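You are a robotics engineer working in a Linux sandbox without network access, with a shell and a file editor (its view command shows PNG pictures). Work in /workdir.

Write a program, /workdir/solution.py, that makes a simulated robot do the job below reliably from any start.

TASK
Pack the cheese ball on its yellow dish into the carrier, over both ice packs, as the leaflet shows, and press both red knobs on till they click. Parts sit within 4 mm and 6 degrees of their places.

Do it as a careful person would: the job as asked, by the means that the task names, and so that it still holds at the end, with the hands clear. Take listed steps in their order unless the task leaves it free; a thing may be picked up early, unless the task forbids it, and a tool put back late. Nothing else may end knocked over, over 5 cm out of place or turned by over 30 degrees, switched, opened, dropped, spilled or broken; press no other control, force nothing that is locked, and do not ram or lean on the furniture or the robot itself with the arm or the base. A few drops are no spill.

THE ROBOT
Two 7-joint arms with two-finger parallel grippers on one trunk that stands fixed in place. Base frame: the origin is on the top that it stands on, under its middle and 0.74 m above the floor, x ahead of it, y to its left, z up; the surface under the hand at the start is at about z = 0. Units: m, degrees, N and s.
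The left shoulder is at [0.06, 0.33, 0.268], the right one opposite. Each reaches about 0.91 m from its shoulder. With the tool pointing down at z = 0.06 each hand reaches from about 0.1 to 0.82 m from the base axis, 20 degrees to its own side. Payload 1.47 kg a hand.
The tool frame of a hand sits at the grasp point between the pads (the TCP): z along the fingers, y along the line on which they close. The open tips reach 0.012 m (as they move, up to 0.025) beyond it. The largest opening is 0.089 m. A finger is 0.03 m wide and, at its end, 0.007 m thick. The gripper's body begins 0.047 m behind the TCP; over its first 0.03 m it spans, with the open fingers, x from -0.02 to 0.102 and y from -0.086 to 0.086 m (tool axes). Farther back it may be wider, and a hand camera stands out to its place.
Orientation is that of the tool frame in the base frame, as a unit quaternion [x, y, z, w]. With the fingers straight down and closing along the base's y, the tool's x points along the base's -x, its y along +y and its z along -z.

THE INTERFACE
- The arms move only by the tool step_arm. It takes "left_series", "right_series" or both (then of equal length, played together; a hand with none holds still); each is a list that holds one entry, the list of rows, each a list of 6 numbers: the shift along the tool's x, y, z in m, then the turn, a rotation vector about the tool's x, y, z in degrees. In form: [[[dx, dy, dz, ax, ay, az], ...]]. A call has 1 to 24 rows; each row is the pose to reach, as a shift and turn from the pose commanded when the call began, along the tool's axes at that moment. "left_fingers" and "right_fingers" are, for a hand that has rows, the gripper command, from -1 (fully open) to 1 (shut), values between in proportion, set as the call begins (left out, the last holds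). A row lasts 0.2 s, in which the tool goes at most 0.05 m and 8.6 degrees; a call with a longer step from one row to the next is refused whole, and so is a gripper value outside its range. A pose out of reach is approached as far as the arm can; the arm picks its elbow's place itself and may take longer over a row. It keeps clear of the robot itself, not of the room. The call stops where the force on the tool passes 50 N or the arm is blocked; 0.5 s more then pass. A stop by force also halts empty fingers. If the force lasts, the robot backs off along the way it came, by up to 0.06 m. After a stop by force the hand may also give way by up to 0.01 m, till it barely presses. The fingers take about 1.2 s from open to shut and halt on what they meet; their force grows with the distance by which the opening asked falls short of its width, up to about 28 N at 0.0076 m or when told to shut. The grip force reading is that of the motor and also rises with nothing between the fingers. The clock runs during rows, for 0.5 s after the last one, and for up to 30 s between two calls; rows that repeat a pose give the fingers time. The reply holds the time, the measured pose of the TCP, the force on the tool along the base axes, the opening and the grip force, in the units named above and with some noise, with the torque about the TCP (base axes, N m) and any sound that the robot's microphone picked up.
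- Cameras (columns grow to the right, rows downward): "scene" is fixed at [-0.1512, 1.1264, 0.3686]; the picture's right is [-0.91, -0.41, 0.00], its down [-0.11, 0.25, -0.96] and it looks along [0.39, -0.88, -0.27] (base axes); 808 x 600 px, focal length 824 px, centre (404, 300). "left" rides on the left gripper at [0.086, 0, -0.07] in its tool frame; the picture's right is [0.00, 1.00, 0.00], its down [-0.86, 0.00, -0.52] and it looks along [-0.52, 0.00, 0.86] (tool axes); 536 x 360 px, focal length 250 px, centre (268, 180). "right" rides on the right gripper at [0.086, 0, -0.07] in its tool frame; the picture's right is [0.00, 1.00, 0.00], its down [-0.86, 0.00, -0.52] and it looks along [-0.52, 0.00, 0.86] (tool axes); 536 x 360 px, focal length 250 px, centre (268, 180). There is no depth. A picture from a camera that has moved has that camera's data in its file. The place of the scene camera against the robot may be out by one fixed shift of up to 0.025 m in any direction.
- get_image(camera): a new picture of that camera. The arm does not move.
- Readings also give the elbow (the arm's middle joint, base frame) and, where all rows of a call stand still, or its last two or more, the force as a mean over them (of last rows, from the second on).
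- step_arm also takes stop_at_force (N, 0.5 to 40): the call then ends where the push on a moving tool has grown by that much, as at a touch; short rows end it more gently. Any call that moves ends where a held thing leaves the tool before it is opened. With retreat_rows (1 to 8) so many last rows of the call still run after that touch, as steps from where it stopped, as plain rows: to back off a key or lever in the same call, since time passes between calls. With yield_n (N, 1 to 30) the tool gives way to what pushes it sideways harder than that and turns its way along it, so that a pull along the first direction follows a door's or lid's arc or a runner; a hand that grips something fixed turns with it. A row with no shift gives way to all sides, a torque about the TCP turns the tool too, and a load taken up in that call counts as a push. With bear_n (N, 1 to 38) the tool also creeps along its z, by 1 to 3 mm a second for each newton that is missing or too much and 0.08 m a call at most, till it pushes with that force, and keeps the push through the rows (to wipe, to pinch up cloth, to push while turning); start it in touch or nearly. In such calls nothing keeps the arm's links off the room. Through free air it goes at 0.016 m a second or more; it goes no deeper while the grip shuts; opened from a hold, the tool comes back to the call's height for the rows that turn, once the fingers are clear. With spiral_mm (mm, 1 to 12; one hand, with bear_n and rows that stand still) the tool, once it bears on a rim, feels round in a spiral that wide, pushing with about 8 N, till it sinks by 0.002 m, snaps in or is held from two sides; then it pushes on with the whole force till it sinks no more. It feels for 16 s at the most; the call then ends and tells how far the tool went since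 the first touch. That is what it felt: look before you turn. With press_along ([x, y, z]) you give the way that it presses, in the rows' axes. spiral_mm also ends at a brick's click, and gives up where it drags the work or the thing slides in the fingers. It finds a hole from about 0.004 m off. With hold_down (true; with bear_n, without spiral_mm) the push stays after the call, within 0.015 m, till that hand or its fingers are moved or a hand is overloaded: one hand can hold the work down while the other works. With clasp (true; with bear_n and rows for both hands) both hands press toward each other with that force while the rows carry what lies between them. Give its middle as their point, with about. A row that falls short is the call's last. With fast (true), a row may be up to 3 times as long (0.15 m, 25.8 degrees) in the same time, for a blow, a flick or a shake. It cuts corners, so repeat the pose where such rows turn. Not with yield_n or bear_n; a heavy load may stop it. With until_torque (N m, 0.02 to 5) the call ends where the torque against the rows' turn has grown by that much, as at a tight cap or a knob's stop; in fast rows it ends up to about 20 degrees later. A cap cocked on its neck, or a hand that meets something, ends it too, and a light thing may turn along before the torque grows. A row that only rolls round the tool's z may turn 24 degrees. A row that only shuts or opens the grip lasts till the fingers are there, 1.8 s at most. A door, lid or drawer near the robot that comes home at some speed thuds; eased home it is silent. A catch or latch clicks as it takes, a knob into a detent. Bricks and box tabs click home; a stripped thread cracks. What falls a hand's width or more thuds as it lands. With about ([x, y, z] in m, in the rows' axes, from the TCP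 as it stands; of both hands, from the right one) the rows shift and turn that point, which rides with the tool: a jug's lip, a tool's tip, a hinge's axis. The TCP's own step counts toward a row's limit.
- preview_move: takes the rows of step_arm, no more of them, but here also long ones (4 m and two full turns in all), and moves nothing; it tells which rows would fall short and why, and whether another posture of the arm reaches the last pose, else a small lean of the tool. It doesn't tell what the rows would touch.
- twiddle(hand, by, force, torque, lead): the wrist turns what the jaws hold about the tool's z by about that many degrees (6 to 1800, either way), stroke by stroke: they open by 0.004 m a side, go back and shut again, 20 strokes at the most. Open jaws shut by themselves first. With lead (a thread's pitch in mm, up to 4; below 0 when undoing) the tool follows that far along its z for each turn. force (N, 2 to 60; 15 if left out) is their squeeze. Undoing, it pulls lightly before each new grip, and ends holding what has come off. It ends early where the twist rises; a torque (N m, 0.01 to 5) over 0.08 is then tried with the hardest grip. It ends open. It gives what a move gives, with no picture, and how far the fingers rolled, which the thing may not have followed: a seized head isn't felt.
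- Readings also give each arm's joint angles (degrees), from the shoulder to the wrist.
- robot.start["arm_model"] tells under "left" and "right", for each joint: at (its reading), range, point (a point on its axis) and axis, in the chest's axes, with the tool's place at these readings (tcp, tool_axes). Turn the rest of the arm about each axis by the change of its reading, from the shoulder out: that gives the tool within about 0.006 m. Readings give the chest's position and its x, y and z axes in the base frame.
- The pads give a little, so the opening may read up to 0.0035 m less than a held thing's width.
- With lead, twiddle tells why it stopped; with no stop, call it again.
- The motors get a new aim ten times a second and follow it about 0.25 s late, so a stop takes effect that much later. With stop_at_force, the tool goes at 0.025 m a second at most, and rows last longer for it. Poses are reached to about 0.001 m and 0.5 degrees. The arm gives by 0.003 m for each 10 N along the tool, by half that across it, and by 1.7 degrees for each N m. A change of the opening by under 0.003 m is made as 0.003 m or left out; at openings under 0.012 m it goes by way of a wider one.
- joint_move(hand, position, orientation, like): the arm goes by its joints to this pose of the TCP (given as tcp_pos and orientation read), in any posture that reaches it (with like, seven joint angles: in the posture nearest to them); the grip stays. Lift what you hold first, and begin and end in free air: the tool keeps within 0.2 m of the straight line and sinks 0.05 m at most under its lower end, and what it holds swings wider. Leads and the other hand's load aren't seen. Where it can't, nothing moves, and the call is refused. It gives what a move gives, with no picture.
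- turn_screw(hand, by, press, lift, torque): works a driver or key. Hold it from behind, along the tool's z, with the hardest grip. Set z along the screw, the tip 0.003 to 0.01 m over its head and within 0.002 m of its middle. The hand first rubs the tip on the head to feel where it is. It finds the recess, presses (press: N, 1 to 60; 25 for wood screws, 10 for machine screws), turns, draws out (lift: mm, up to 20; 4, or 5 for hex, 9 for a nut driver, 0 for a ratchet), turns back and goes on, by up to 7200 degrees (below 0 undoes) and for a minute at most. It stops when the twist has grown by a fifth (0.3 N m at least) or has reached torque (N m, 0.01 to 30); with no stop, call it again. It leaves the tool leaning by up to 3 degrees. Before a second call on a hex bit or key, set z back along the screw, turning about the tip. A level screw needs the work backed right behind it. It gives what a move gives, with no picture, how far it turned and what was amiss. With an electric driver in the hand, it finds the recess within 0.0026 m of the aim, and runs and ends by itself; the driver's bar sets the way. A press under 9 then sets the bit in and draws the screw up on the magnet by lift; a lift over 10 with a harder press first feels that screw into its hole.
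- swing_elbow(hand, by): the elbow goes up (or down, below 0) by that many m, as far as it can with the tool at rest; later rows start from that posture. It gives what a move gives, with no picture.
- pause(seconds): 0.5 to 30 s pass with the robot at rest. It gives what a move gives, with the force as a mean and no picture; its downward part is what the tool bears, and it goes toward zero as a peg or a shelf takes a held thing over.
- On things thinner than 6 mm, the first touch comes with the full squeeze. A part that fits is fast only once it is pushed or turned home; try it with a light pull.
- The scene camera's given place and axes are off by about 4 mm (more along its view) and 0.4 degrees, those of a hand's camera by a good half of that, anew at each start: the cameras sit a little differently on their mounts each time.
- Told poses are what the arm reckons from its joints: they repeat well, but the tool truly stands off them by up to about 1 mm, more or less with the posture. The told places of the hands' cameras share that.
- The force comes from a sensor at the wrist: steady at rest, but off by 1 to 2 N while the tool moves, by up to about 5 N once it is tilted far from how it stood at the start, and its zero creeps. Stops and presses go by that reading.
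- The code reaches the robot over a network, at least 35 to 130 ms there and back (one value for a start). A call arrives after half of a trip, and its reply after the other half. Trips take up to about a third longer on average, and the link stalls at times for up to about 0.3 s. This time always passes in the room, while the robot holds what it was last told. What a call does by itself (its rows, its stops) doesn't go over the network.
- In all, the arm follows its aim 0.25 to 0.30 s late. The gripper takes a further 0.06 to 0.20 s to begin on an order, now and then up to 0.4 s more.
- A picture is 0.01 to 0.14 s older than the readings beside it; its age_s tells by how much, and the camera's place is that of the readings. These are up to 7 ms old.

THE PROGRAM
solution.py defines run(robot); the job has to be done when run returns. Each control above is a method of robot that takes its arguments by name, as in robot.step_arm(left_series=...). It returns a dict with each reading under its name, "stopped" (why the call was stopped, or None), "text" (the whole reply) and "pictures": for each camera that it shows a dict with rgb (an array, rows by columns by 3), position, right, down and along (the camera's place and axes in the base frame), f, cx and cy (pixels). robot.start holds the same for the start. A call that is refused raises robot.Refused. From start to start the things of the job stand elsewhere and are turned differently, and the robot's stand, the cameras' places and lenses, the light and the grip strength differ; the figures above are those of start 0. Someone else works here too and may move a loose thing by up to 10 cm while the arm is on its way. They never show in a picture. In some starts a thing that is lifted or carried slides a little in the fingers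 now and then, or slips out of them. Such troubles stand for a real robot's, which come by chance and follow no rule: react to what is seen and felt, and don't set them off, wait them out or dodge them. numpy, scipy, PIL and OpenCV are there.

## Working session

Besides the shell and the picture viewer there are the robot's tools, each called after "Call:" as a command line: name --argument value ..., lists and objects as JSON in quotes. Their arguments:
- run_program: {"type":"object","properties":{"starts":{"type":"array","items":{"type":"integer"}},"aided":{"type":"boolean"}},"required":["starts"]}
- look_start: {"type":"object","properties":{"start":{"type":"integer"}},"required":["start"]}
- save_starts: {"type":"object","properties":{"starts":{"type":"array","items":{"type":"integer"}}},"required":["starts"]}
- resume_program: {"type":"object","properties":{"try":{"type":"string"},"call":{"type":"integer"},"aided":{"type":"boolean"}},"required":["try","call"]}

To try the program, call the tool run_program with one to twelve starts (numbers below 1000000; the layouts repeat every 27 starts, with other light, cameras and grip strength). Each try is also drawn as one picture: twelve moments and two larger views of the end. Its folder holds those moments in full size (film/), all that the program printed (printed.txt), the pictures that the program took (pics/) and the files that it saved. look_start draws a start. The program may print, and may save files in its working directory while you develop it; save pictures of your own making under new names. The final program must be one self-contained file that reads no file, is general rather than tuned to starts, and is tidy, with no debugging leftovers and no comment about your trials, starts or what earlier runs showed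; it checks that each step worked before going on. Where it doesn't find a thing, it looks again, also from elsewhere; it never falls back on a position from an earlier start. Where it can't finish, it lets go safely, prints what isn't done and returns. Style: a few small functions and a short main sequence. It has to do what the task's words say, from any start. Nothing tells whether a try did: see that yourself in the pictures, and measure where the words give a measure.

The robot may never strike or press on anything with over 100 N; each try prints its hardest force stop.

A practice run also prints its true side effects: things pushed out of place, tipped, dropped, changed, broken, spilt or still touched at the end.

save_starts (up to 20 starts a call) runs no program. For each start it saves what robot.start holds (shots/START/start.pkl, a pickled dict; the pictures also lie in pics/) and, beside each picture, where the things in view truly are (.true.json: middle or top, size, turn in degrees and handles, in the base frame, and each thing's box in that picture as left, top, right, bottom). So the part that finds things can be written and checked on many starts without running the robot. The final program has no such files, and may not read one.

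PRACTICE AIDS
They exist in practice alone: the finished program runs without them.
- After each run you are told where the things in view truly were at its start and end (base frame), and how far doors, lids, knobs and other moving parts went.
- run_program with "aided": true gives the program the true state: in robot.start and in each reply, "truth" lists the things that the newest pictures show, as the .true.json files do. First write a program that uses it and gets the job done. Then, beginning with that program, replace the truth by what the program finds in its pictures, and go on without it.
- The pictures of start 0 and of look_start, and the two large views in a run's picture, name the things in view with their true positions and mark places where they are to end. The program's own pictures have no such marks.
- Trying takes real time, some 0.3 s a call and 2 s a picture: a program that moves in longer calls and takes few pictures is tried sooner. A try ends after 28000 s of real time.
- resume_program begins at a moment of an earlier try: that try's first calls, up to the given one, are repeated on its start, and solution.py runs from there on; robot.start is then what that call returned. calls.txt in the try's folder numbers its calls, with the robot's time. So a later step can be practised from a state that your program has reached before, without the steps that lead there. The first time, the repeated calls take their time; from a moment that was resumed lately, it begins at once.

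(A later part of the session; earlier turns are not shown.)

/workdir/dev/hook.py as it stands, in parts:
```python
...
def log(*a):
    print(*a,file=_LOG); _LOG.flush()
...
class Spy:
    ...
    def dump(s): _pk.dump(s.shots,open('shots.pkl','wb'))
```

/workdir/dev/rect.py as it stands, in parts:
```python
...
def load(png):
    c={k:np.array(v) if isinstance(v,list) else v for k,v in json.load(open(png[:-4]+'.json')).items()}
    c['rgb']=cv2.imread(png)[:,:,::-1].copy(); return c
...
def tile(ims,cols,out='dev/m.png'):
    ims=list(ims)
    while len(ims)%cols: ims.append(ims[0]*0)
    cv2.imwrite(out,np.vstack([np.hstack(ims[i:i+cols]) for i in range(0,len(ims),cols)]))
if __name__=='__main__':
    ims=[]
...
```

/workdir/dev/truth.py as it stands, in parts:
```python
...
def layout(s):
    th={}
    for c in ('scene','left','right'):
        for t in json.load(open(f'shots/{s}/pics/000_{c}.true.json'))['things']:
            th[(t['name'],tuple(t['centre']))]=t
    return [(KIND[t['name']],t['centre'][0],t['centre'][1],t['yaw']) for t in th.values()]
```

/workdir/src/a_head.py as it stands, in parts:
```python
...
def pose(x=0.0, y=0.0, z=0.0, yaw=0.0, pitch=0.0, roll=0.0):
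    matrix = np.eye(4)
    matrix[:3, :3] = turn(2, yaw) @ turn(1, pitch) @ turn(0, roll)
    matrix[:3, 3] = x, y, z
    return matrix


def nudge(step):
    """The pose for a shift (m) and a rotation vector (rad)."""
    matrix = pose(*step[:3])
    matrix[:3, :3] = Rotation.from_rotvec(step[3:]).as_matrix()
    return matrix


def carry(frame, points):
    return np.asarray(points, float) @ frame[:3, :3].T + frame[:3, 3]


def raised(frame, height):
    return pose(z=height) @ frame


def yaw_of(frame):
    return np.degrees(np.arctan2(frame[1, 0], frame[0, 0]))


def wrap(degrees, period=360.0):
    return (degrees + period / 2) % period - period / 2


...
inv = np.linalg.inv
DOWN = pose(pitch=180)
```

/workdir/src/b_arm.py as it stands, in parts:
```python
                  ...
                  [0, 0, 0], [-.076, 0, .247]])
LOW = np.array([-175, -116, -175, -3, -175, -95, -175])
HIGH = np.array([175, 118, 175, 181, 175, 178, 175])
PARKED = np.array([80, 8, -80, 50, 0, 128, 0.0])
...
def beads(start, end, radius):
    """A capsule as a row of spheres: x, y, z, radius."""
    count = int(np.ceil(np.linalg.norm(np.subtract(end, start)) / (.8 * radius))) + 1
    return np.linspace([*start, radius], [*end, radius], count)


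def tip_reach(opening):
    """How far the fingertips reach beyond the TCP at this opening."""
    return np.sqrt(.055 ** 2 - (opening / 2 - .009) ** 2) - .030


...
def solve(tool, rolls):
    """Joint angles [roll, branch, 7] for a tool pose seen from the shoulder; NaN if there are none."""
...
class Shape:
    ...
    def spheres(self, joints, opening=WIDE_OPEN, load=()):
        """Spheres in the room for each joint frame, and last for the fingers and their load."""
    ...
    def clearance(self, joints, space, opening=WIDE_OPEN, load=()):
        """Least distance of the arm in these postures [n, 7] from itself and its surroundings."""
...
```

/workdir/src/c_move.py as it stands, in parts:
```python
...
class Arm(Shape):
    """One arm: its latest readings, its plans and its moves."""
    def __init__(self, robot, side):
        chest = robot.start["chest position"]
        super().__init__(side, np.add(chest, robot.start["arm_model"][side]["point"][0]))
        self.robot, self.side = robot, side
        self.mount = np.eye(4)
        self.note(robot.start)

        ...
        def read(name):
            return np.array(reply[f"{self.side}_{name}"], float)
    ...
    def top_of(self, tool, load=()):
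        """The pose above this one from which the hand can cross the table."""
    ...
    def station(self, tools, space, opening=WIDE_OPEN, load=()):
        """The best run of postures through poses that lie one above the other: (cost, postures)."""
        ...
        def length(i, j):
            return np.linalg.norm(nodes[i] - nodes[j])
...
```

```bash
cd /workdir; cat > src/e_see.py <<'E'

# ---------------------------------------------------------------- seeing

# For each colour: its hue, how far the hue may be off, and the mix of R, G and B that shows its edges.
COLOURS = {"teal": (186, 11, (-1, .5, .5)), "blue": (209, 11, (-1, 0, 1)),
           "red": (3, 10, (1, -.5, -.5)), "yellow": (44, 7, (.5, .5, -1))}


class View:
    """A white-balanced picture with its camera, and the fingers that hide part of it."""

    def __init__(self, picture, arm):
        rgb = picture["rgb"].astype(np.float32) + 1
        _, saturation, value = cv2.split(cv2.cvtColor(rgb / 256, cv2.COLOR_RGB2HSV))
        grey = rgb[(saturation < .3) & (value > .25)]
        if len(grey):
            rgb /= np.median(grey / grey.mean(1, keepdims=True), 0)
        self.rgb, self.arm, self.tool, self.layers = rgb, arm, arm.at, {}
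        self.focal, self.centre = picture["f"], np.array([picture["cx"], picture["cy"]]) - .5
        self.told = pose(*picture["position"])
        axes = np.transpose([picture["right"], picture["down"], picture["along"]])
        self.told[:3, :3] = Rotation.from_matrix(axes).as_matrix()
        self.hidden = np.zeros(rgb.shape[:2], np.uint8)
        self.hide(finger_blocks(arm.opening), arm.at)

    @property
    def camera(self):
        return self.told @ self.arm.mount

    def pixels(self, points):
        """Pixels of points that are given in the camera's frame."""
        return self.centre + self.focal * points[..., :2] / np.maximum(points[..., 2:], .005)

    def on_plane(self, pixels, height):
        """Where the rays through these pixels meet a level plane."""
        rays = np.c_[(pixels - self.centre) / self.focal, np.ones(len(pixels))] @ self.camera[:3, :3].T
        origin = self.camera[:3, 3]
        return origin[:2] + rays[:, :2] * (height - origin[2]) / np.minimum(rays[:, 2:], -1e-3)

    def hide(self, blocks, frame):
        for corners in blocks:
            spots = self.pixels(carry(inv(self.camera) @ frame, corners)).astype(np.int32)
            outline = cv2.convexHull(spots)
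            cv2.fillConvexPoly(self.hidden, outline, 1)
            cv2.polylines(self.hidden, [outline], True, 1, 5)

    def layer(self, colour):
        """A picture that is high on this colour, and the mask of the pixels that have it."""
        if colour not in self.layers:
            soft = cv2.GaussianBlur(self.rgb, (0, 0), .7)
            if colour == "white":
                self.layers[colour] = np.log(soft[..., :2].sum(2) + 20), None
            else:
                wanted, slack, mix = COLOURS[colour]
                hue, saturation, value = cv2.split(cv2.cvtColor(soft / 256, cv2.COLOR_RGB2HSV))
                mask = (np.abs(wrap(hue - wanted)) < slack) & (saturation > .3) & (value > .06)
                self.layers[colour] = soft @ np.float32(mix) / 150, mask.astype(np.float32)
        return self.layers[colour]


def sample(image, pixels, border=0):
    x, y = np.float32(pixels[..., 0]), np.float32(pixels[..., 1])
    return cv2.remap(image, x, y, cv2.INTER_LINEAR, borderValue=border)


def outline(view, pieces, placed):
    """Visible points on a model's outline: (colour, points in the model, pixels, normals) for each piece."""
    hulls = []
    for colour, corners in pieces:
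        in_camera = carry(placed, corners)
        spots = view.pixels(in_camera)
        order = cv2.convexHull(spots.astype(np.float32), returnPoints=False).ravel()
        sides = np.roll(spots[order], -1, 0) - spots[order]
        lengths = np.linalg.norm(sides, axis=1) + 1e-9
        normals = np.c_[sides[:, 1], -sides[:, 0]] / lengths[:, None]
        if in_camera[:, 2].min() > .005 and len(order) > 2:
            hulls.append((colour, corners[order], spots[order], lengths, normals))
    parts = []
    for hull in hulls:
        colour, corners, _, lengths, normals = hull
        if colour == "cover":
            continue
        along = np.interp(np.arange(1, lengths.sum(), 2.5), np.r_[0, lengths.cumsum()], np.arange(len(lengths) + 1))
        side, share = along.astype(int), (along % 1)[:, None]
        points = corners[side] * (1 - share) + np.roll(corners, -1, 0)[side] * share
        spots, normals = view.pixels(carry(placed, points)), normals[side]
        seen = np.all((spots > 3) & (spots < np.array(view.hidden.shape[::-1]) - 4), 1)
        seen[seen] = view.hidden[spots[seen, 1].astype(int), spots[seen, 0].astype(int)] == 0
        for other in hulls:
            if other is not hull and other[0] in (colour, "cover"):
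                depth = (spots + 2 * normals) @ other[4].T - np.sum(other[2] * other[4], 1)
                seen &= depth.max(1) > (3 if other[0] == "cover" else 0)
        if seen.any():
            sign = -1 if colour == "hole" else 1
            parts.append(("white" if sign < 0 else colour, points[seen], spots[seen], sign * normals[seen]))
    return parts


def edge_offsets(view, colour, spots, normals, reach):
    """How far along each normal the colour ends, in pixels; NaN where it shows no edge."""
    steps = np.arange(-reach - 3, reach + 4)
    lines = spots[:, None] + steps[:, None] * normals[:, None]
    image, mask = view.layer(colour)
    profile = sample(image, lines, np.nan)
    fall = np.nan_to_num(profile[:, 1:-3] - profile[:, 3:-1])
    merit = fall * np.exp(-.5 * (steps[2:-2] / reach) ** 2)
    merit *= sample(view.hidden, lines, 1)[:, 2:-2] == 0
    if mask is not None:
        share = sample(mask, lines)
        merit *= share[:, :-4] - share[:, 4:] > .4
    best = merit[:, 1:-1].argmax(1) + 1
    before, peak, after, chosen = (a[np.arange(len(spots)), best + k]
                                   for a, k in ((fall, -1), (fall, 0), (fall, 1), (merit, 0)))
    fine = np.clip((after - before) / np.maximum(4 * peak - 2 * before - 2 * after, 1e-6), -1, 1)
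    return np.where((chosen > 0) & (peak > .035), steps[2:-2][best] + fine, np.nan)


def align(views, pieces, placing, spread, reaches):
    """Fits a model's outline to the edges in the views.

    placing(values, view) is the model's pose in that camera; spread is how far each value may
    be expected to stray. Returns the values, the share and number of outline points that lie on
    an edge, and how unsure each value still is.
    """
    spread = np.array(spread, float)
    values, unsure = np.zeros(len(spread)), spread
    share = count = 0
    for reach in reaches:
        slopes, misses = [], []
        for view in views:
            placed = placing(values, view)
            moved = [placing(values + 1e-5 * unit, view) for unit in np.eye(len(values))]
            for colour, points, spots, normals in outline(view, pieces, placed):
                misses.append(edge_offsets(view, colour, spots, normals, reach))
                slopes.append(np.transpose([np.sum((view.pixels(carry(m, points)) - spots) * normals, 1) / 1e-5
                                            for m in moved]))
        if not misses:
            return values, 0, 0, spread
        slopes, misses = np.vstack(slopes), np.concatenate(misses)
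        total, found = len(misses), ~np.isnan(misses)
        slopes, misses, change = slopes[found], misses[found], np.zeros(len(values))
        for scale in np.geomspace(reach, max(reach / 5, .6), 5):
            weights = .3 / (1 + ((misses - slopes @ change) / scale) ** 2) ** 2
            stiffness = slopes.T @ (slopes * weights[:, None]) + np.diag(spread ** -2)
            change = np.linalg.solve(stiffness, slopes.T @ (weights * misses) - values / spread ** 2)
        values = values + change
        count = int(np.sum(np.abs(misses - slopes @ change) < 1.2))
        share, unsure = count / total, np.sqrt(np.diag(inv(stiffness)))
    return values, share, count, unsure

E
cat > src/d_parts.py <<'E'

# ---------------------------------------------------------------- the parts

def ring(radius, z, x=0.0, y=0.0, count=24):
    angle = np.linspace(0, 2 * np.pi, count, endpoint=False)
    return np.c_[x + radius * np.cos(angle), y + radius * np.sin(angle), np.full(count, z)]


def slab(half_x, half_y, corner, z, x=0.0):
    """A level rectangle with rounded corners."""
    arc = ring(corner, z, count=20)
    return np.vstack([arc[np.arange(5 * k, 5 * k + 6) % 20] + (x + sx * (half_x - corner), sy * (half_y - corner), 0)
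                      for k, (sx, sy) in enumerate([(1, 1), (-1, 1), (-1, -1), (1, -1)])])


def orb(radius, x, z):
    return np.vstack([ring(radius * np.cos(a), z + radius * np.sin(a), x, count=20)
                      for a in np.linspace(-1.4, 1.4, 11)])


def block(xs, ys, zs):
    return np.array(list(itertools.product(xs, ys, zs)), float)


def at_both_ends(*pieces):
    """The pieces and their twins half a turn away."""
    return [(colour, np.vstack(corners) * (s, s, 1)) for colour, *corners in pieces for s in (1, -1)]


def finger_blocks(opening):
    side, tip = opening / 2, tip_reach(opening)
    finger = [*block((-.0165, .0165), (side - .002, side + .010), [tip + .002]),
              *block((-.0165, .0165), (side - .002, side + .016), [tip - .055])]
    knuckle = block((-.021, .021), (side - .008, side + .04), (tip - .048, -.065))
    return [np.array(corners) * (1, s, 1) for corners in (finger, knuckle) for s in (1, -1)]

E
cat > dev/fitdims.py <<'E'
import sys,pickle,time; sys.path.insert(0,'dev'); from rect import load,tile
exec(''.join(open(f'src/{f}.py').read() for f in('a_head','b_arm','d_parts','e_see')))
from scipy.optimize import least_squares
np.set_printoptions(precision=2,suppress=True,linewidth=200)
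class FA: 
    def __init__(s): s.mount=np.eye(4); s.opening=.0889
NOM=np.eye(4); NOM[:3,:3]=Rotation.from_matrix(np.c_[[0,1,0],[-.857,0,-.515],[-.515,0,.857]]).as_matrix(); NOM[:3,3]=.0856,0,-.0706
def mk(pic,arm,opening=.0889):
    C=pose(*pic['position']); C[:3,:3]=Rotation.from_matrix(np.c_[pic['right'],pic['down'],pic['along']]).as_matrix()
    arm.at=C@inv(NOM); arm.opening=opening; return View(pic,arm)
def draw(view,items,sc=2,crop=None):
    im=cv2.resize(np.clip(view.rgb[...,::-1]*1.2,0,255).astype(np.uint8),None,fx=sc,fy=sc,interpolation=cv2.INTER_CUBIC)
    cs,_=cv2.findContours(cv2.resize(view.hidden,None,fx=sc,fy=sc,interpolation=0),cv2.RETR_LIST,1); cv2.drawContours(im,cs,-1,(255,0,255),1)
    for pieces,T in items:
        for col,pts,sp,n in outline(view,pieces,inv(view.camera)@T):
            o=edge_offsets(view,col,sp,n,3)
            for p,e in zip(sp,o): cv2.circle(im,tuple(np.round((p+.5)*sc-.5).astype(int).tolist()),0,(0,255,0) if abs(e)<.6 else (0,255,255) if abs(e)<1.2 else (0,0,255),-1 if sc<2 else 2)
    return im
def bundle(obs,models,dims,free,arms,reaches=(8,5,3,3,2,2),mountsig=(.0025,)*3+(.005,)*3,verbose=True):
    """obs: list of dict(kind,T,views). dims: dict name->value (mm)"""
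    names=list(free)
    for reach in reaches:
        base={k:models[k](dims) for k in {o['kind'] for o in obs}}
        dd={n:{k:models[k]({**dims,n:dims[n]+.01}) for k in base} for n in names}
        nA=len(arms); N=len(names)+6*nA+3*len(obs); J=[];r=[];tag=[]
        for io,o in enumerate(obs):
            P=base[o['kind']]; V=np.vstack([c for _,c in P])
            dV={n:(np.vstack([c for _,c in dd[n][o['kind']]])-V)/.01 for n in names}
            for v in o['views']:
                pl=inv(v.camera)@o['T']; ia=[a is v.arm for a in arms].index(True)
                # samples with vertex attribution through extra coordinates
                parts=outline(v,P,pl)
                for col,pts,sp,n in parts:
                    e=edge_offsets(v,col,sp,n,reach); ok=~np.isnan(e)
                    if not ok.any(): continue
                    pts,sp,n,e=pts[ok],sp[ok],n[ok],e[ok]
                    j=np.zeros((len(e),N)); f=lambda m,p=pts:np.sum((v.pixels(carry(m,p))-sp)*n,1)
                    for k in range(6): j[:,len(names)+6*ia+k]=f(inv(nudge(1e-6*np.eye(6)[k]))@pl)/1e-6
                    for k,a in enumerate((0,1,5)): j[:,len(names)+6*nA+3*io+k]=f(pl@nudge(1e-6*np.eye(6)[a]))/1e-6
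                    # find the piece and hull segment of each point
                    off=0;best=np.full(len(pts),9.);I=np.zeros((len(pts),2),int);Tt=np.zeros(len(pts))
                    for _,c in P:
                        order=cv2.convexHull(v.pixels(carry(pl,c)).astype(np.float32),returnPoints=False).ravel(); a=c[order];b=np.roll(a,-1,0)
                        t=np.clip(np.einsum('pij,ij->pi',pts[:,None]-a,b-a)/(np.sum((b-a)**2,1)+1e-15),0,1); d=np.linalg.norm(pts[:,None]-a-t[...,None]*(b-a),axis=2); m=d.argmin(1); dm=d.min(1); u=dm<best
                        best[u]=dm[u]; I[u]=off+np.c_[order[m],np.roll(order,-1)[m]][u]; Tt[u]=t[np.arange(len(pts)),m][u]; off+=len(c)
                    for k,nm in enumerate(names):
                        if np.any(dV[nm]): j[:,k]=f(pl,pts+.01*(dV[nm][I[:,0]]*(1-Tt[:,None])+dV[nm][I[:,1]]*Tt[:,None]))/.01
                    J.append(j);r.append(e);tag+=[o['kind']]*len(e)
        J=np.vstack(J);r=np.concatenate(r); sig=np.r_[[3.]*len(names),list(mountsig)*nA,[.01,.01,.05]*len(obs)]
        cur=np.zeros(N)
        for ia,a in enumerate(arms): cur[len(names)+6*ia:len(names)+6*ia+6]=np.r_[a.mount[:3,3],Rotation.from_matrix(a.mount[:3,:3]).as_rotvec()]
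        ch=np.zeros(N)
        for sc in np.geomspace(reach,max(.5,reach/5),6):
            w=.3/(1+((r-J@ch)/sc)**2)**2; H=J.T@(J*w[:,None])+np.diag(sig**-2); ch=np.linalg.solve(H,J.T@(w*r)-cur/sig**2)
        for k,nm in enumerate(names): dims[nm]+=ch[k]
        for ia,a in enumerate(arms): a.mount=a.mount@nudge(ch[len(names)+6*ia:len(names)+6*ia+6])
        for io,o in enumerate(obs):
            c=ch[len(names)+6*nA+3*io:][:3]; o['T']=o['T']@nudge([c[0],c[1],0,0,0,c[2]])
    res=r-J@ch; tag=np.array(tag); sd=np.sqrt(np.diag(inv(H)))
    if verbose:
        print({k:(len(res[tag==k]),float(np.median(np.abs(res[tag==k])).round(2))) for k in set(tag.tolist())})
        print(', '.join(f'{n}={dims[n]:.1f}~{sd[k]:.1f}' for k,n in enumerate(names)))
        for a in arms: print('mount',a.mount[:3,3]*1000,Rotation.from_matrix(a.mount[:3,:3]).as_rotvec(degrees=True))
D=dict(bx=110,by=85,br=14,bz=40.5,bfx=105,bfy=80,bfz=5,ex=149,ey=22,ez=40,ez0=35,px=135,pr=4.5,pz=58,
 ix=75,iy=26.5,ir=5,ib=3,iz=22,
 sx=104.5,sy=79.5,sr=8,sz=4,hx=78,hy=52,hr=8,
 dr=57,dz=11,dz0=9,fx0=57,fx1=74,fz=40,fy=3,fx2=68,fz2=20,fx3=54,fz3=12,cr=44,cz=51,
 kr=12,kz0=15,kz1=21,kb=10,
 hxx=32,hz=131,hrr=6,lx=40,lz=123,lz0=106,tx0=112,tx=148.5,ty=20,tz=4,thx=135,thr=5.5)
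def sc(f): return lambda d:f(type('D',(),{k:v/1000 for k,v in d.items()}))
MODELS=dict(
 base=sc(lambda d:[('teal',np.vstack([slab(d.bx,d.by,d.br,d.bz),slab(d.bx,d.by,d.br,d.bfz),slab(d.bfx,d.bfy,.01,0)]))]+at_both_ends(('teal',block((.108,d.ex),(-d.ey,d.ey),(d.ez0,d.ez))),('teal',ring(d.pr,.04,d.px),ring(d.pr,d.pz,d.px),ring(.002,.061,d.px)))),
 pack=sc(lambda d:[('blue',np.vstack([slab(d.ix,d.iy,d.ir,z) for z in(d.ib,d.iz-d.ib)]+[slab(d.ix-d.ib,d.iy-d.ib,.002,z) for z in(0,d.iz)]))]),
 shelf=sc(lambda d:[('white',slab(d.sx,d.sy,d.sr,d.sz))]+at_both_ends(('hole',ring(d.hr,d.sz,d.hx,d.hy)),('hole',ring(d.hr,d.sz,d.hx,-d.hy)),('cover',block((.08,.1),(-.003,.003),(.004,.036))))),
 dish=sc(lambda d:[('yellow',np.vstack([ring(d.dr,d.dz,count=48),ring(d.dr,d.dz0,count=48)])),('cover',orb(d.cr,0,d.cz))]+at_both_ends(('yellow',*[block([x],(-d.fy,d.fy),[z]) for x,z in((d.fx0,d.fz),(d.fx1,d.fz),(d.fx2,d.fz2),(d.fx3,d.fz3))]))),
 knob=sc(lambda d:[('red',np.vstack([ring(d.kr,d.kz0),ring(d.kr,d.kz1),ring(.0105,.022)])),('red',np.vstack([ring(d.kb,0),ring(d.kb,.016)]))]),
 dome=sc(lambda d:[('teal',np.vstack([orb(d.hrr,d.hxx,d.hz),orb(d.hrr,-d.hxx,d.hz)]))]+at_both_ends(('teal',orb(d.hrr,d.hxx,d.hz),orb(d.hrr,d.lx,d.lz)),('teal',orb(d.hrr,d.lx,d.lz),ring(d.hrr,d.lz0,d.lx)),('white',block((d.tx0,d.tx),(-d.ty,d.ty),[d.tz])),('hole',ring(d.thr,d.tz,d.thx)))))
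if __name__=='__main__':
    P='runs/004_start1/pics/'; L,R=FA(),FA(); L9,R9=FA(),FA()
    V={n:mk(load(P+f'{n:03d}_{s}.png'),a) for s,a,ns in(('right',R,(7,12,18,22,24,27,30,33,35,37)),('left',L,(46,48,50,53,55))) for n in ns}
    S=pickle.load(open('runs/005_start9/shots.pkl','rb')); W=[mk(s['pic'],L9 if s['side']=='left' else R9) for s in S]
    O=lambda k,x,y,yaw,vs:dict(kind=k,T=pose(x,y,0,yaw),views=[V[v] if isinstance(v,int) else v for v in vs])
    obs=[O('base',.402,.068,-98,(7,12,18,22,24,27,33,48,50,53)),O('pack',.204,.16,-36,(24,48)),O('pack',.203,.453,155,(48,53,55)),O('shelf',.502,-.28,-33,(22,27,30,33,35,37)),O('dome',.392,.472,-93,(46,48,50,53,55)),O('knob',.251,-.044,0,(24,27,33)),O('knob',.325,-.173,0,(24,27,33,35,37)),
     O('dish',.219,-.086,-142,W),O('base',.4,.181,-87,W),O('pack',.16,.153,46,W[:4]),O('knob',.298,-.37,0,W[4:7]),O('knob',.253,-.297,0,W[4:])]
    bundle(obs,MODELS,D,list(D),[L,R,L9,R9])
    for o in obs: print(o['kind'],o['T'][:2,3]*1000,round(yaw_of(o['T']),2))
    it=lambda v:[(MODELS[o['kind']](D),o['T']) for o in obs if any(v is x for x in o['views'])]
    tile([draw(v,it(v),1.5) for v in (V[27],V[30],V[50],V[55],W[3],W[4])],2)
    pickle.dump(D,open('dev/D.pkl','wb'))
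E
python3 dev/fitdims.py
```

```text
{'dome': (1161, 0.16), 'shelf': (1080, 0.15), 'knob': (603, 0.24), 'base': (2514, 0.15), 'pack': (902, 0.17), 'dish': (802, 0.19)}
bx=109.9~0.1, by=85.0~0.1, br=14.1~0.5, bz=40.5~0.3, bfx=106.1~0.4, bfy=79.3~0.8, bfz=5.7~0.7, ex=148.7~0.1, ey=21.6~0.1, ez=40.6~0.3, ez0=34.9~0.4, px=132.6~1.5, pr=4.1~0.8, pz=58.7~1.3, ix=74.7~0.3, iy=26.0~0.2, ir=5.4~1.1, ib=2.2~0.4, iz=20.7~0.6, sx=104.7~0.2, sy=79.6~0.1, sr=10.0~1.0, sz=4.1~0.2, hx=78.0~0.2, hy=51.9~0.2, hr=8.6~0.1, dr=56.8~0.3, dz=13.9~0.9, dz0=11.7~0.5, fx0=55.5~0.5, fx1=73.3~0.6, fz=51.1~0.6, fy=2.7~0.2, fx2=72.6~0.6, fz2=24.2~1.0, fx3=50.8~1.1, fz3=7.7~1.6, cr=44.0~3.0, cz=51.0~3.0, kr=11.6~0.2, kz0=17.8~0.9, kz1=20.8~0.5, kb=10.2~0.1, hxx=32.1~0.6, hz=127.4~0.4, hrr=6.0~0.1, lx=40.1~0.2, lz=119.1~0.8, lz0=99.8~0.5, tx0=109.8~0.3, tx=149.0~0.4, ty=20.3~0.2, tz=4.2~0.4, thx=133.2~0.5, thr=5.1~0.3
mount [ 1.28 -1.48  2.18] [0.08 0.08 0.14]
mount [-1.25 -0.42  1.85] [0.09 0.02 0.17]
mount [-0.44  0.4  -2.37] [-0.07 -0.29 -0.11]
mount [-2.41 -1.7   0.62] [ 0.21 -0.14 -0.  ]
base [401.09  67.8 ] -97.71
pack [202.84 160.  ] -36.2
pack [202.25 453.31] 155.16
shelf [ 500.66 -279.87] -33.44
dome [390.77 471.94] -93.17
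knob [249.53 -44.26] -0.56
knob [ 323.56 -173.65] 1.37
dish [219.3  -84.88] -141.99
base [399.88 182.89] -87.1
pack [160.32 155.64] 45.99
knob [ 297.34 -367.91] 0.02
knob [ 252.39 -295.63] 0.3
```

View /workdir/dev/m.png

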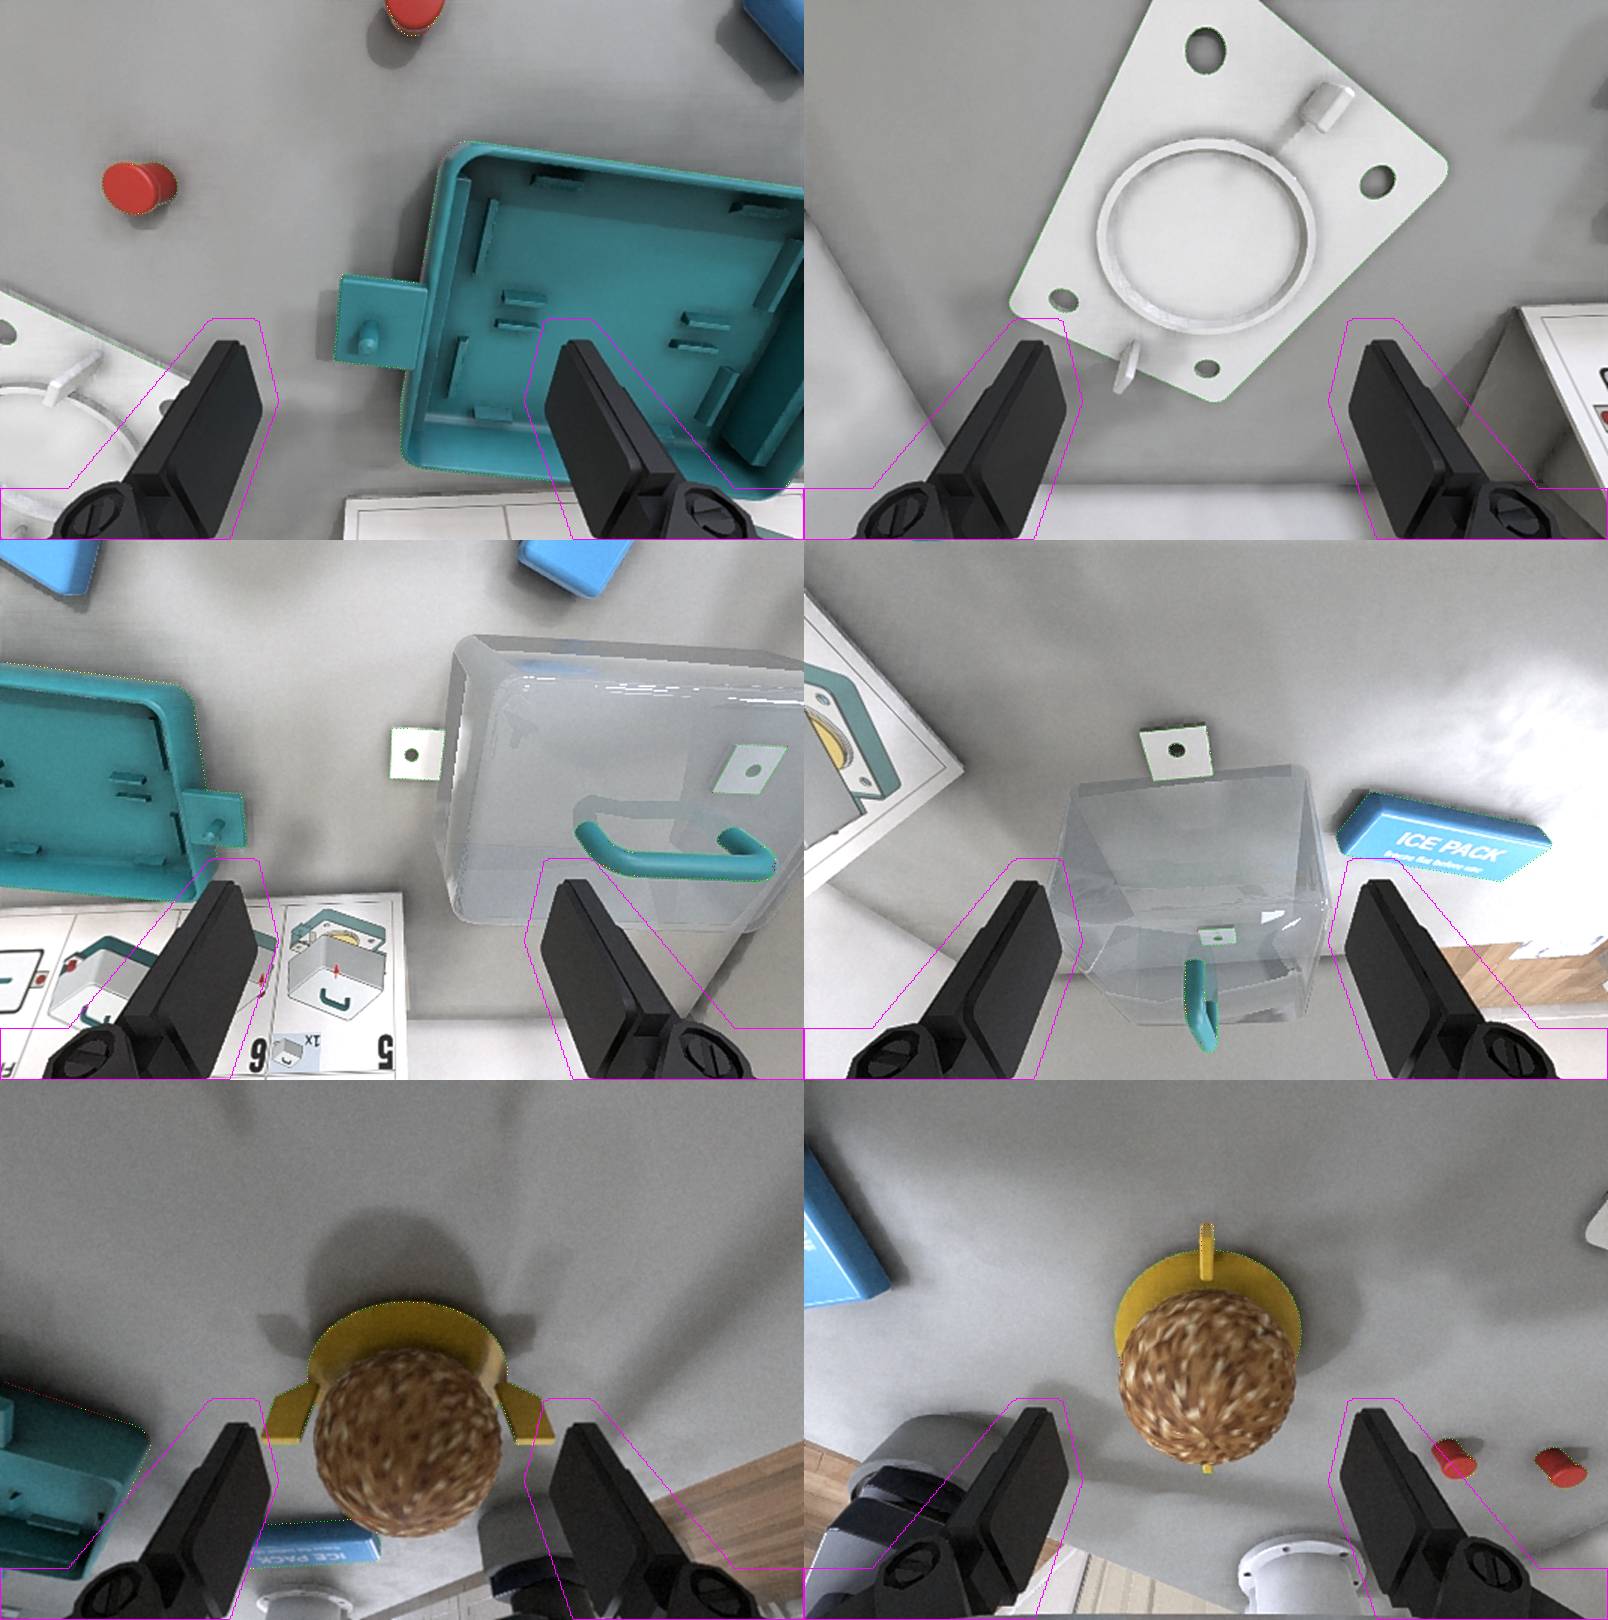

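```bash
cd /workdir; cat >> src/d_parts.py <<'E'

def box(xs, ys, zs):
    """A box between these bounds as (pose, half sizes)."""
    low, high = np.transpose([xs, ys, zs])
    return pose(*(low + high) / 2), (high - low) / 2


def upright(half_x, half_y, top, bottom=0.0):
    return box((-half_x, half_x), (-half_y, half_y), (bottom, top))


# A part's frame lies under its middle, x along its length. It has convex pieces whose outlines
# can be seen, boxes to keep clear of, and places for the fingertips: (x, height, turn of the hand).
PIECES = {
    "base": [("teal", np.vstack([slab(.110, .085, .014, .0405), slab(.110, .085, .014, .0057),
                                 slab(.106, .080, .010, 0)]))]
    + at_both_ends(("teal", block((.108, .1487), (-.0217, .0217), (.035, .0405))),
                   ("teal", ring(.0042, .04, .133), ring(.0042, .0587, .133), ring(.002, .061, .133))),
    "pack": [("blue", np.vstack([slab(.0748, .0262, .0054, z) for z in (.0022, .019)]
                                + [slab(.0726, .024, .003, z) for z in (0, .0212)]))],
    "shelf": [("white", slab(.1047, .0796, .010, .004))]
    + at_both_ends(("hole", ring(.0086, .004, .078, .052)), ("hole", ring(.0086, .004, .078, -.052)),
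                   ("cover", block((.08, .1), (-.003, .003), (.004, .036)))),
    "dish": [("yellow", np.vstack([ring(.0568, z, count=48) for z in (.0117, .0139)])), ("cover", orb(.044, 0, .051))]
    + at_both_ends(("yellow", *[block([x], (-.0027, .0027), [z]) for x, z in
                                ((.0555, .051), (.0733, .051), (.0728, .024), (.051, .008))])),
    "dome": [("teal", np.vstack([orb(.006, x, .1274) for x in (-.032, .032)]))]
    + at_both_ends(("teal", orb(.006, .032, .1274), orb(.006, .040, .119)),
                   ("teal", orb(.006, .040, .119), ring(.006, .100, .040)),
                   ("white", block((.110, .149), (-.0203, .0203), [.004])), ("hole", ring(.0051, .004, .133))),
    "knob": [("red", np.vstack([ring(.0117, .0178), ring(.0117, .0208), ring(.0105, .022)])),
             ("red", np.vstack([ring(.0102, 0), ring(.0102, .018)]))]}
BOXES = {"base": [upright(.110, .085, .041), upright(.149, .022, .041, .034), upright(.138, .005, .061, .04)],
         "pack": [upright(.075, .0265, .022)],
         "shelf": [upright(.105, .080, .012), upright(.100, .003, .036)],
         "dish": [upright(.057, .040, .014), upright(.040, .057, .014), upright(.038, .038, .095),
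                  upright(.074, .003, .051)],
         "dome": [upright(.104, .080, .100), upright(.110, .085, .030), upright(.149, .020, .005),
                  upright(.046, .006, .135)],
         "knob": [upright(.012, .012, .022)]}
HOLDS = {"pack": [(x, .005, yaw) for x in (0, -.025, .025) for yaw in (0, 180)],
         "shelf": [(-.090, .009, 0), (.090, .009, 180), (-.090, .009, 180), (.090, .009, 0)],
         "dish": [(-.066, .022, 0), (.066, .022, 180)],
         "dome": [(0, .114, 0), (0, .114, 180)],
         "knob": [(0, .006, yaw) for yaw in range(0, 360, 30)]}
WIDTH = {"pack": .053, "shelf": .005, "dish": .006, "dome": .012, "knob": .024}
AJAR = {"pack": .075, "shelf": .035, "dish": .035, "dome": .045, "knob": .05}
LIFT = {"pack": .06, "shelf": .06, "dish": .06, "dome": .12, "knob": .05}


class Part:
    """A part and where it was last seen."""

    def __init__(self, kind, frame):
        self.kind, self.frame = kind, frame

    def boxes(self):
        return [(self.frame @ frame, half) for frame, half in BOXES[self.kind]]

    def load(self, hold):
        """Small spheres along its edges in the frame of a tool that holds it so."""
        points = []
        for frame, half in BOXES[self.kind]:
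            grid = block(*[np.linspace(-h, h, int(2 * h / .04) + 2) for h in half])
            points.append(carry(inv(hold) @ frame, grid[np.isclose(np.abs(grid), half).sum(1) > 1]))
        return np.pad(np.vstack(points), ((0, 0), (0, 1)), constant_values=.002)

    def holds(self):
        """Ways to hold it, plainest first: (cost, the tool's pose in the part's frame)."""
        ways = []
        for (x, height, yaw), lean in itertools.product(HOLDS[self.kind], (0, -10, -20, -30, 10, 20, 30, 40)):
            tip = pose(x, 0, height + .010 * abs(np.sin(np.radians(lean))), yaw) @ DOWN @ pose(pitch=lean)
            cost = abs(lean) / 25 + (8 * abs(x) if self.kind == "pack" else 0)
            ways.append((cost, tip @ pose(z=-tip_reach(WIDTH[self.kind]))))
        return sorted(ways, key=lambda way: way[0])

E
python3 - <<'E'
import re
p='/workdir/src/b_arm.py'; s=open(p).read()
s=s.replace('''LOW = np.array([-175, -116, -175, -3, -175, -95, -175])
HIGH = np.array([175, 118, 175, 181, 175, 178, 175])''','''# The joints are kept within these angles, where the arm is not twisted round itself.
LOW = np.array([-130, -75, -110, 23, -85, 2, -175])
HIGH = np.array([140, 90, 110, 181, 85, 170, 175])''')
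open(p,'w').write(s)
E
cat > dev/t2.py <<'E'
import sys,time; sys.path.insert(0,'dev'); from truth import *
exec(''.join(open(f'src/{f}.py').read() for f in('a_head','b_arm','c_move','d_parts')))
np.set_printoptions(precision=3,suppress=True,linewidth=200)
POLE=np.vstack([beads((0,0,0),(0,0,.06),.045),beads((-.07,0,.09),(.04,0,.09),.025),beads((0,0,.1),(-.14,0,.65),.022)])
class R: pass
for s in range(27):
    R.start=pickle.load(open(f'shots/{s}/start.pkl','rb'))
    A={k:Arm(R,k) for k in('left','right')}
    lay=layout(s); lf=[l for l in lay if l[0]=='leaflet'][0]; y0=round((lf[2]+.004)*10)/10-.004
    parts=[Part(k,pose(x,y,0,yaw)) for k,x,y,yaw in lay if k!='leaflet']
    room=[box((.74,9),(-9,9),(-1,9)),box((-9,9),(-9,y0-.585),(-1,9)),box((.11,9),(y0+.575,9),(-1,.17)),box((.2,9),(y0+.7,9),(0,.47)),(pose(lf[1],lf[2],.133,lf[3]+90,36),np.array([.003,.21,.165]))]
    for p in parts:
        if p.kind=='base': continue
        if min(np.linalg.norm(p.frame[:2,3]-(.06,y)) for y in(.33,-.33))>.23 and p.frame[1,3]>y0-.49: continue
        res=[];t=time.time()
        for side,a in A.items():
            o=A['left' if side=='right' else 'right']
            sp=dict(solid=room+[b for q in parts if q is not p for b in q.boxes()],work=[box((-9,9),(-9,9),(-1,0))]+p.boxes(),robot=np.vstack([POLE]+o.spheres(PARKED)))
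            for c,h in p.holds():
                if res and c>min(r[0] for r in res): break
                T=p.frame@h; H=raised(T,LIFT[p.kind])
                k,run=a.station([T,H,a.top_of(H,p.load(h))],sp,AJAR[p.kind])
                if k<9: res.append((c+k,c,side,run[0].round(0).astype(int).tolist(),a.clearance(run,sp,AJAR[p.kind]).min().round(3),round(np.degrees(np.arcsin(-T[2,0])))))
        b=min(res,key=lambda r:r[0]) if res else None
        if not b or b[0]>.9: print(s,p.kind,p.frame[:2,3],b and (round(b[0],2),)+b[2:],round(time.time()-t,1))
E
python3 dev/t2.py | sed 's/np.float64//g'
```

```text
1 pack [0.203 0.453] ((1.32), 'left', [-26, -18, -1, 173, -25, 40, 150], (0.034), -20) 0.3
2 knob [ 0.118 -0.425] ((2.11), 'right', [-80, -22, -4, 176, 14, 53, 15], (0.028), 30) 0.8
3 knob [ 0.118 -0.515] ((1.01), 'right', [-69, -11, -6, 165, 1, 46, 5], (0.05), 20) 0.6
4 knob [ 0.396 -0.446] ((1.67), 'right', [-101, -47, 97, 150, 64, 42, -150], (0.027), 10) 1.5
7 dish [ 0.201 -0.22 ] ((0.9), 'right', [53, -20, 4, 170, -7, 38, -30], (0.028), 10) 0.2
13 knob [ 0.148 -0.485] ((1.12), 'right', [-54, -14, -6, 168, -3, 46, 0], (0.031), 20) 0.6
15 dish [ 0.182 -0.18 ] ((0.97), 'left', [73, 20, 13, 126, -25, 34, -90], (0.028), 10) 0.2
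16 dish [ 0.248 -0.381] ((1.0), 'left', [94, 46, -24, 87, 27, 42, 160], (0.028), 10) 0.1
20 knob [ 0.221 -0.447] ((0.91), 'right', [-28, -20, -10, 173, -7, 36, 0], (0.056), 10) 0.7
21 knob [ 0.081 -0.504] ((1.15), 'right', [-59, -16, -26, 168, -12, 47, 5], (0.05), 20) 0.5
24 pack [0.223 0.386] ((1.3), 'left', [-19, -23, 12, 177, -1, 34, 150], (0.035), -10) 0.3
26 knob [ 0.271 -0.752] ((1.21), 'right', [-49, 17, -13, 136, -7, 20, -135], (0.018), 10) 1.1
```

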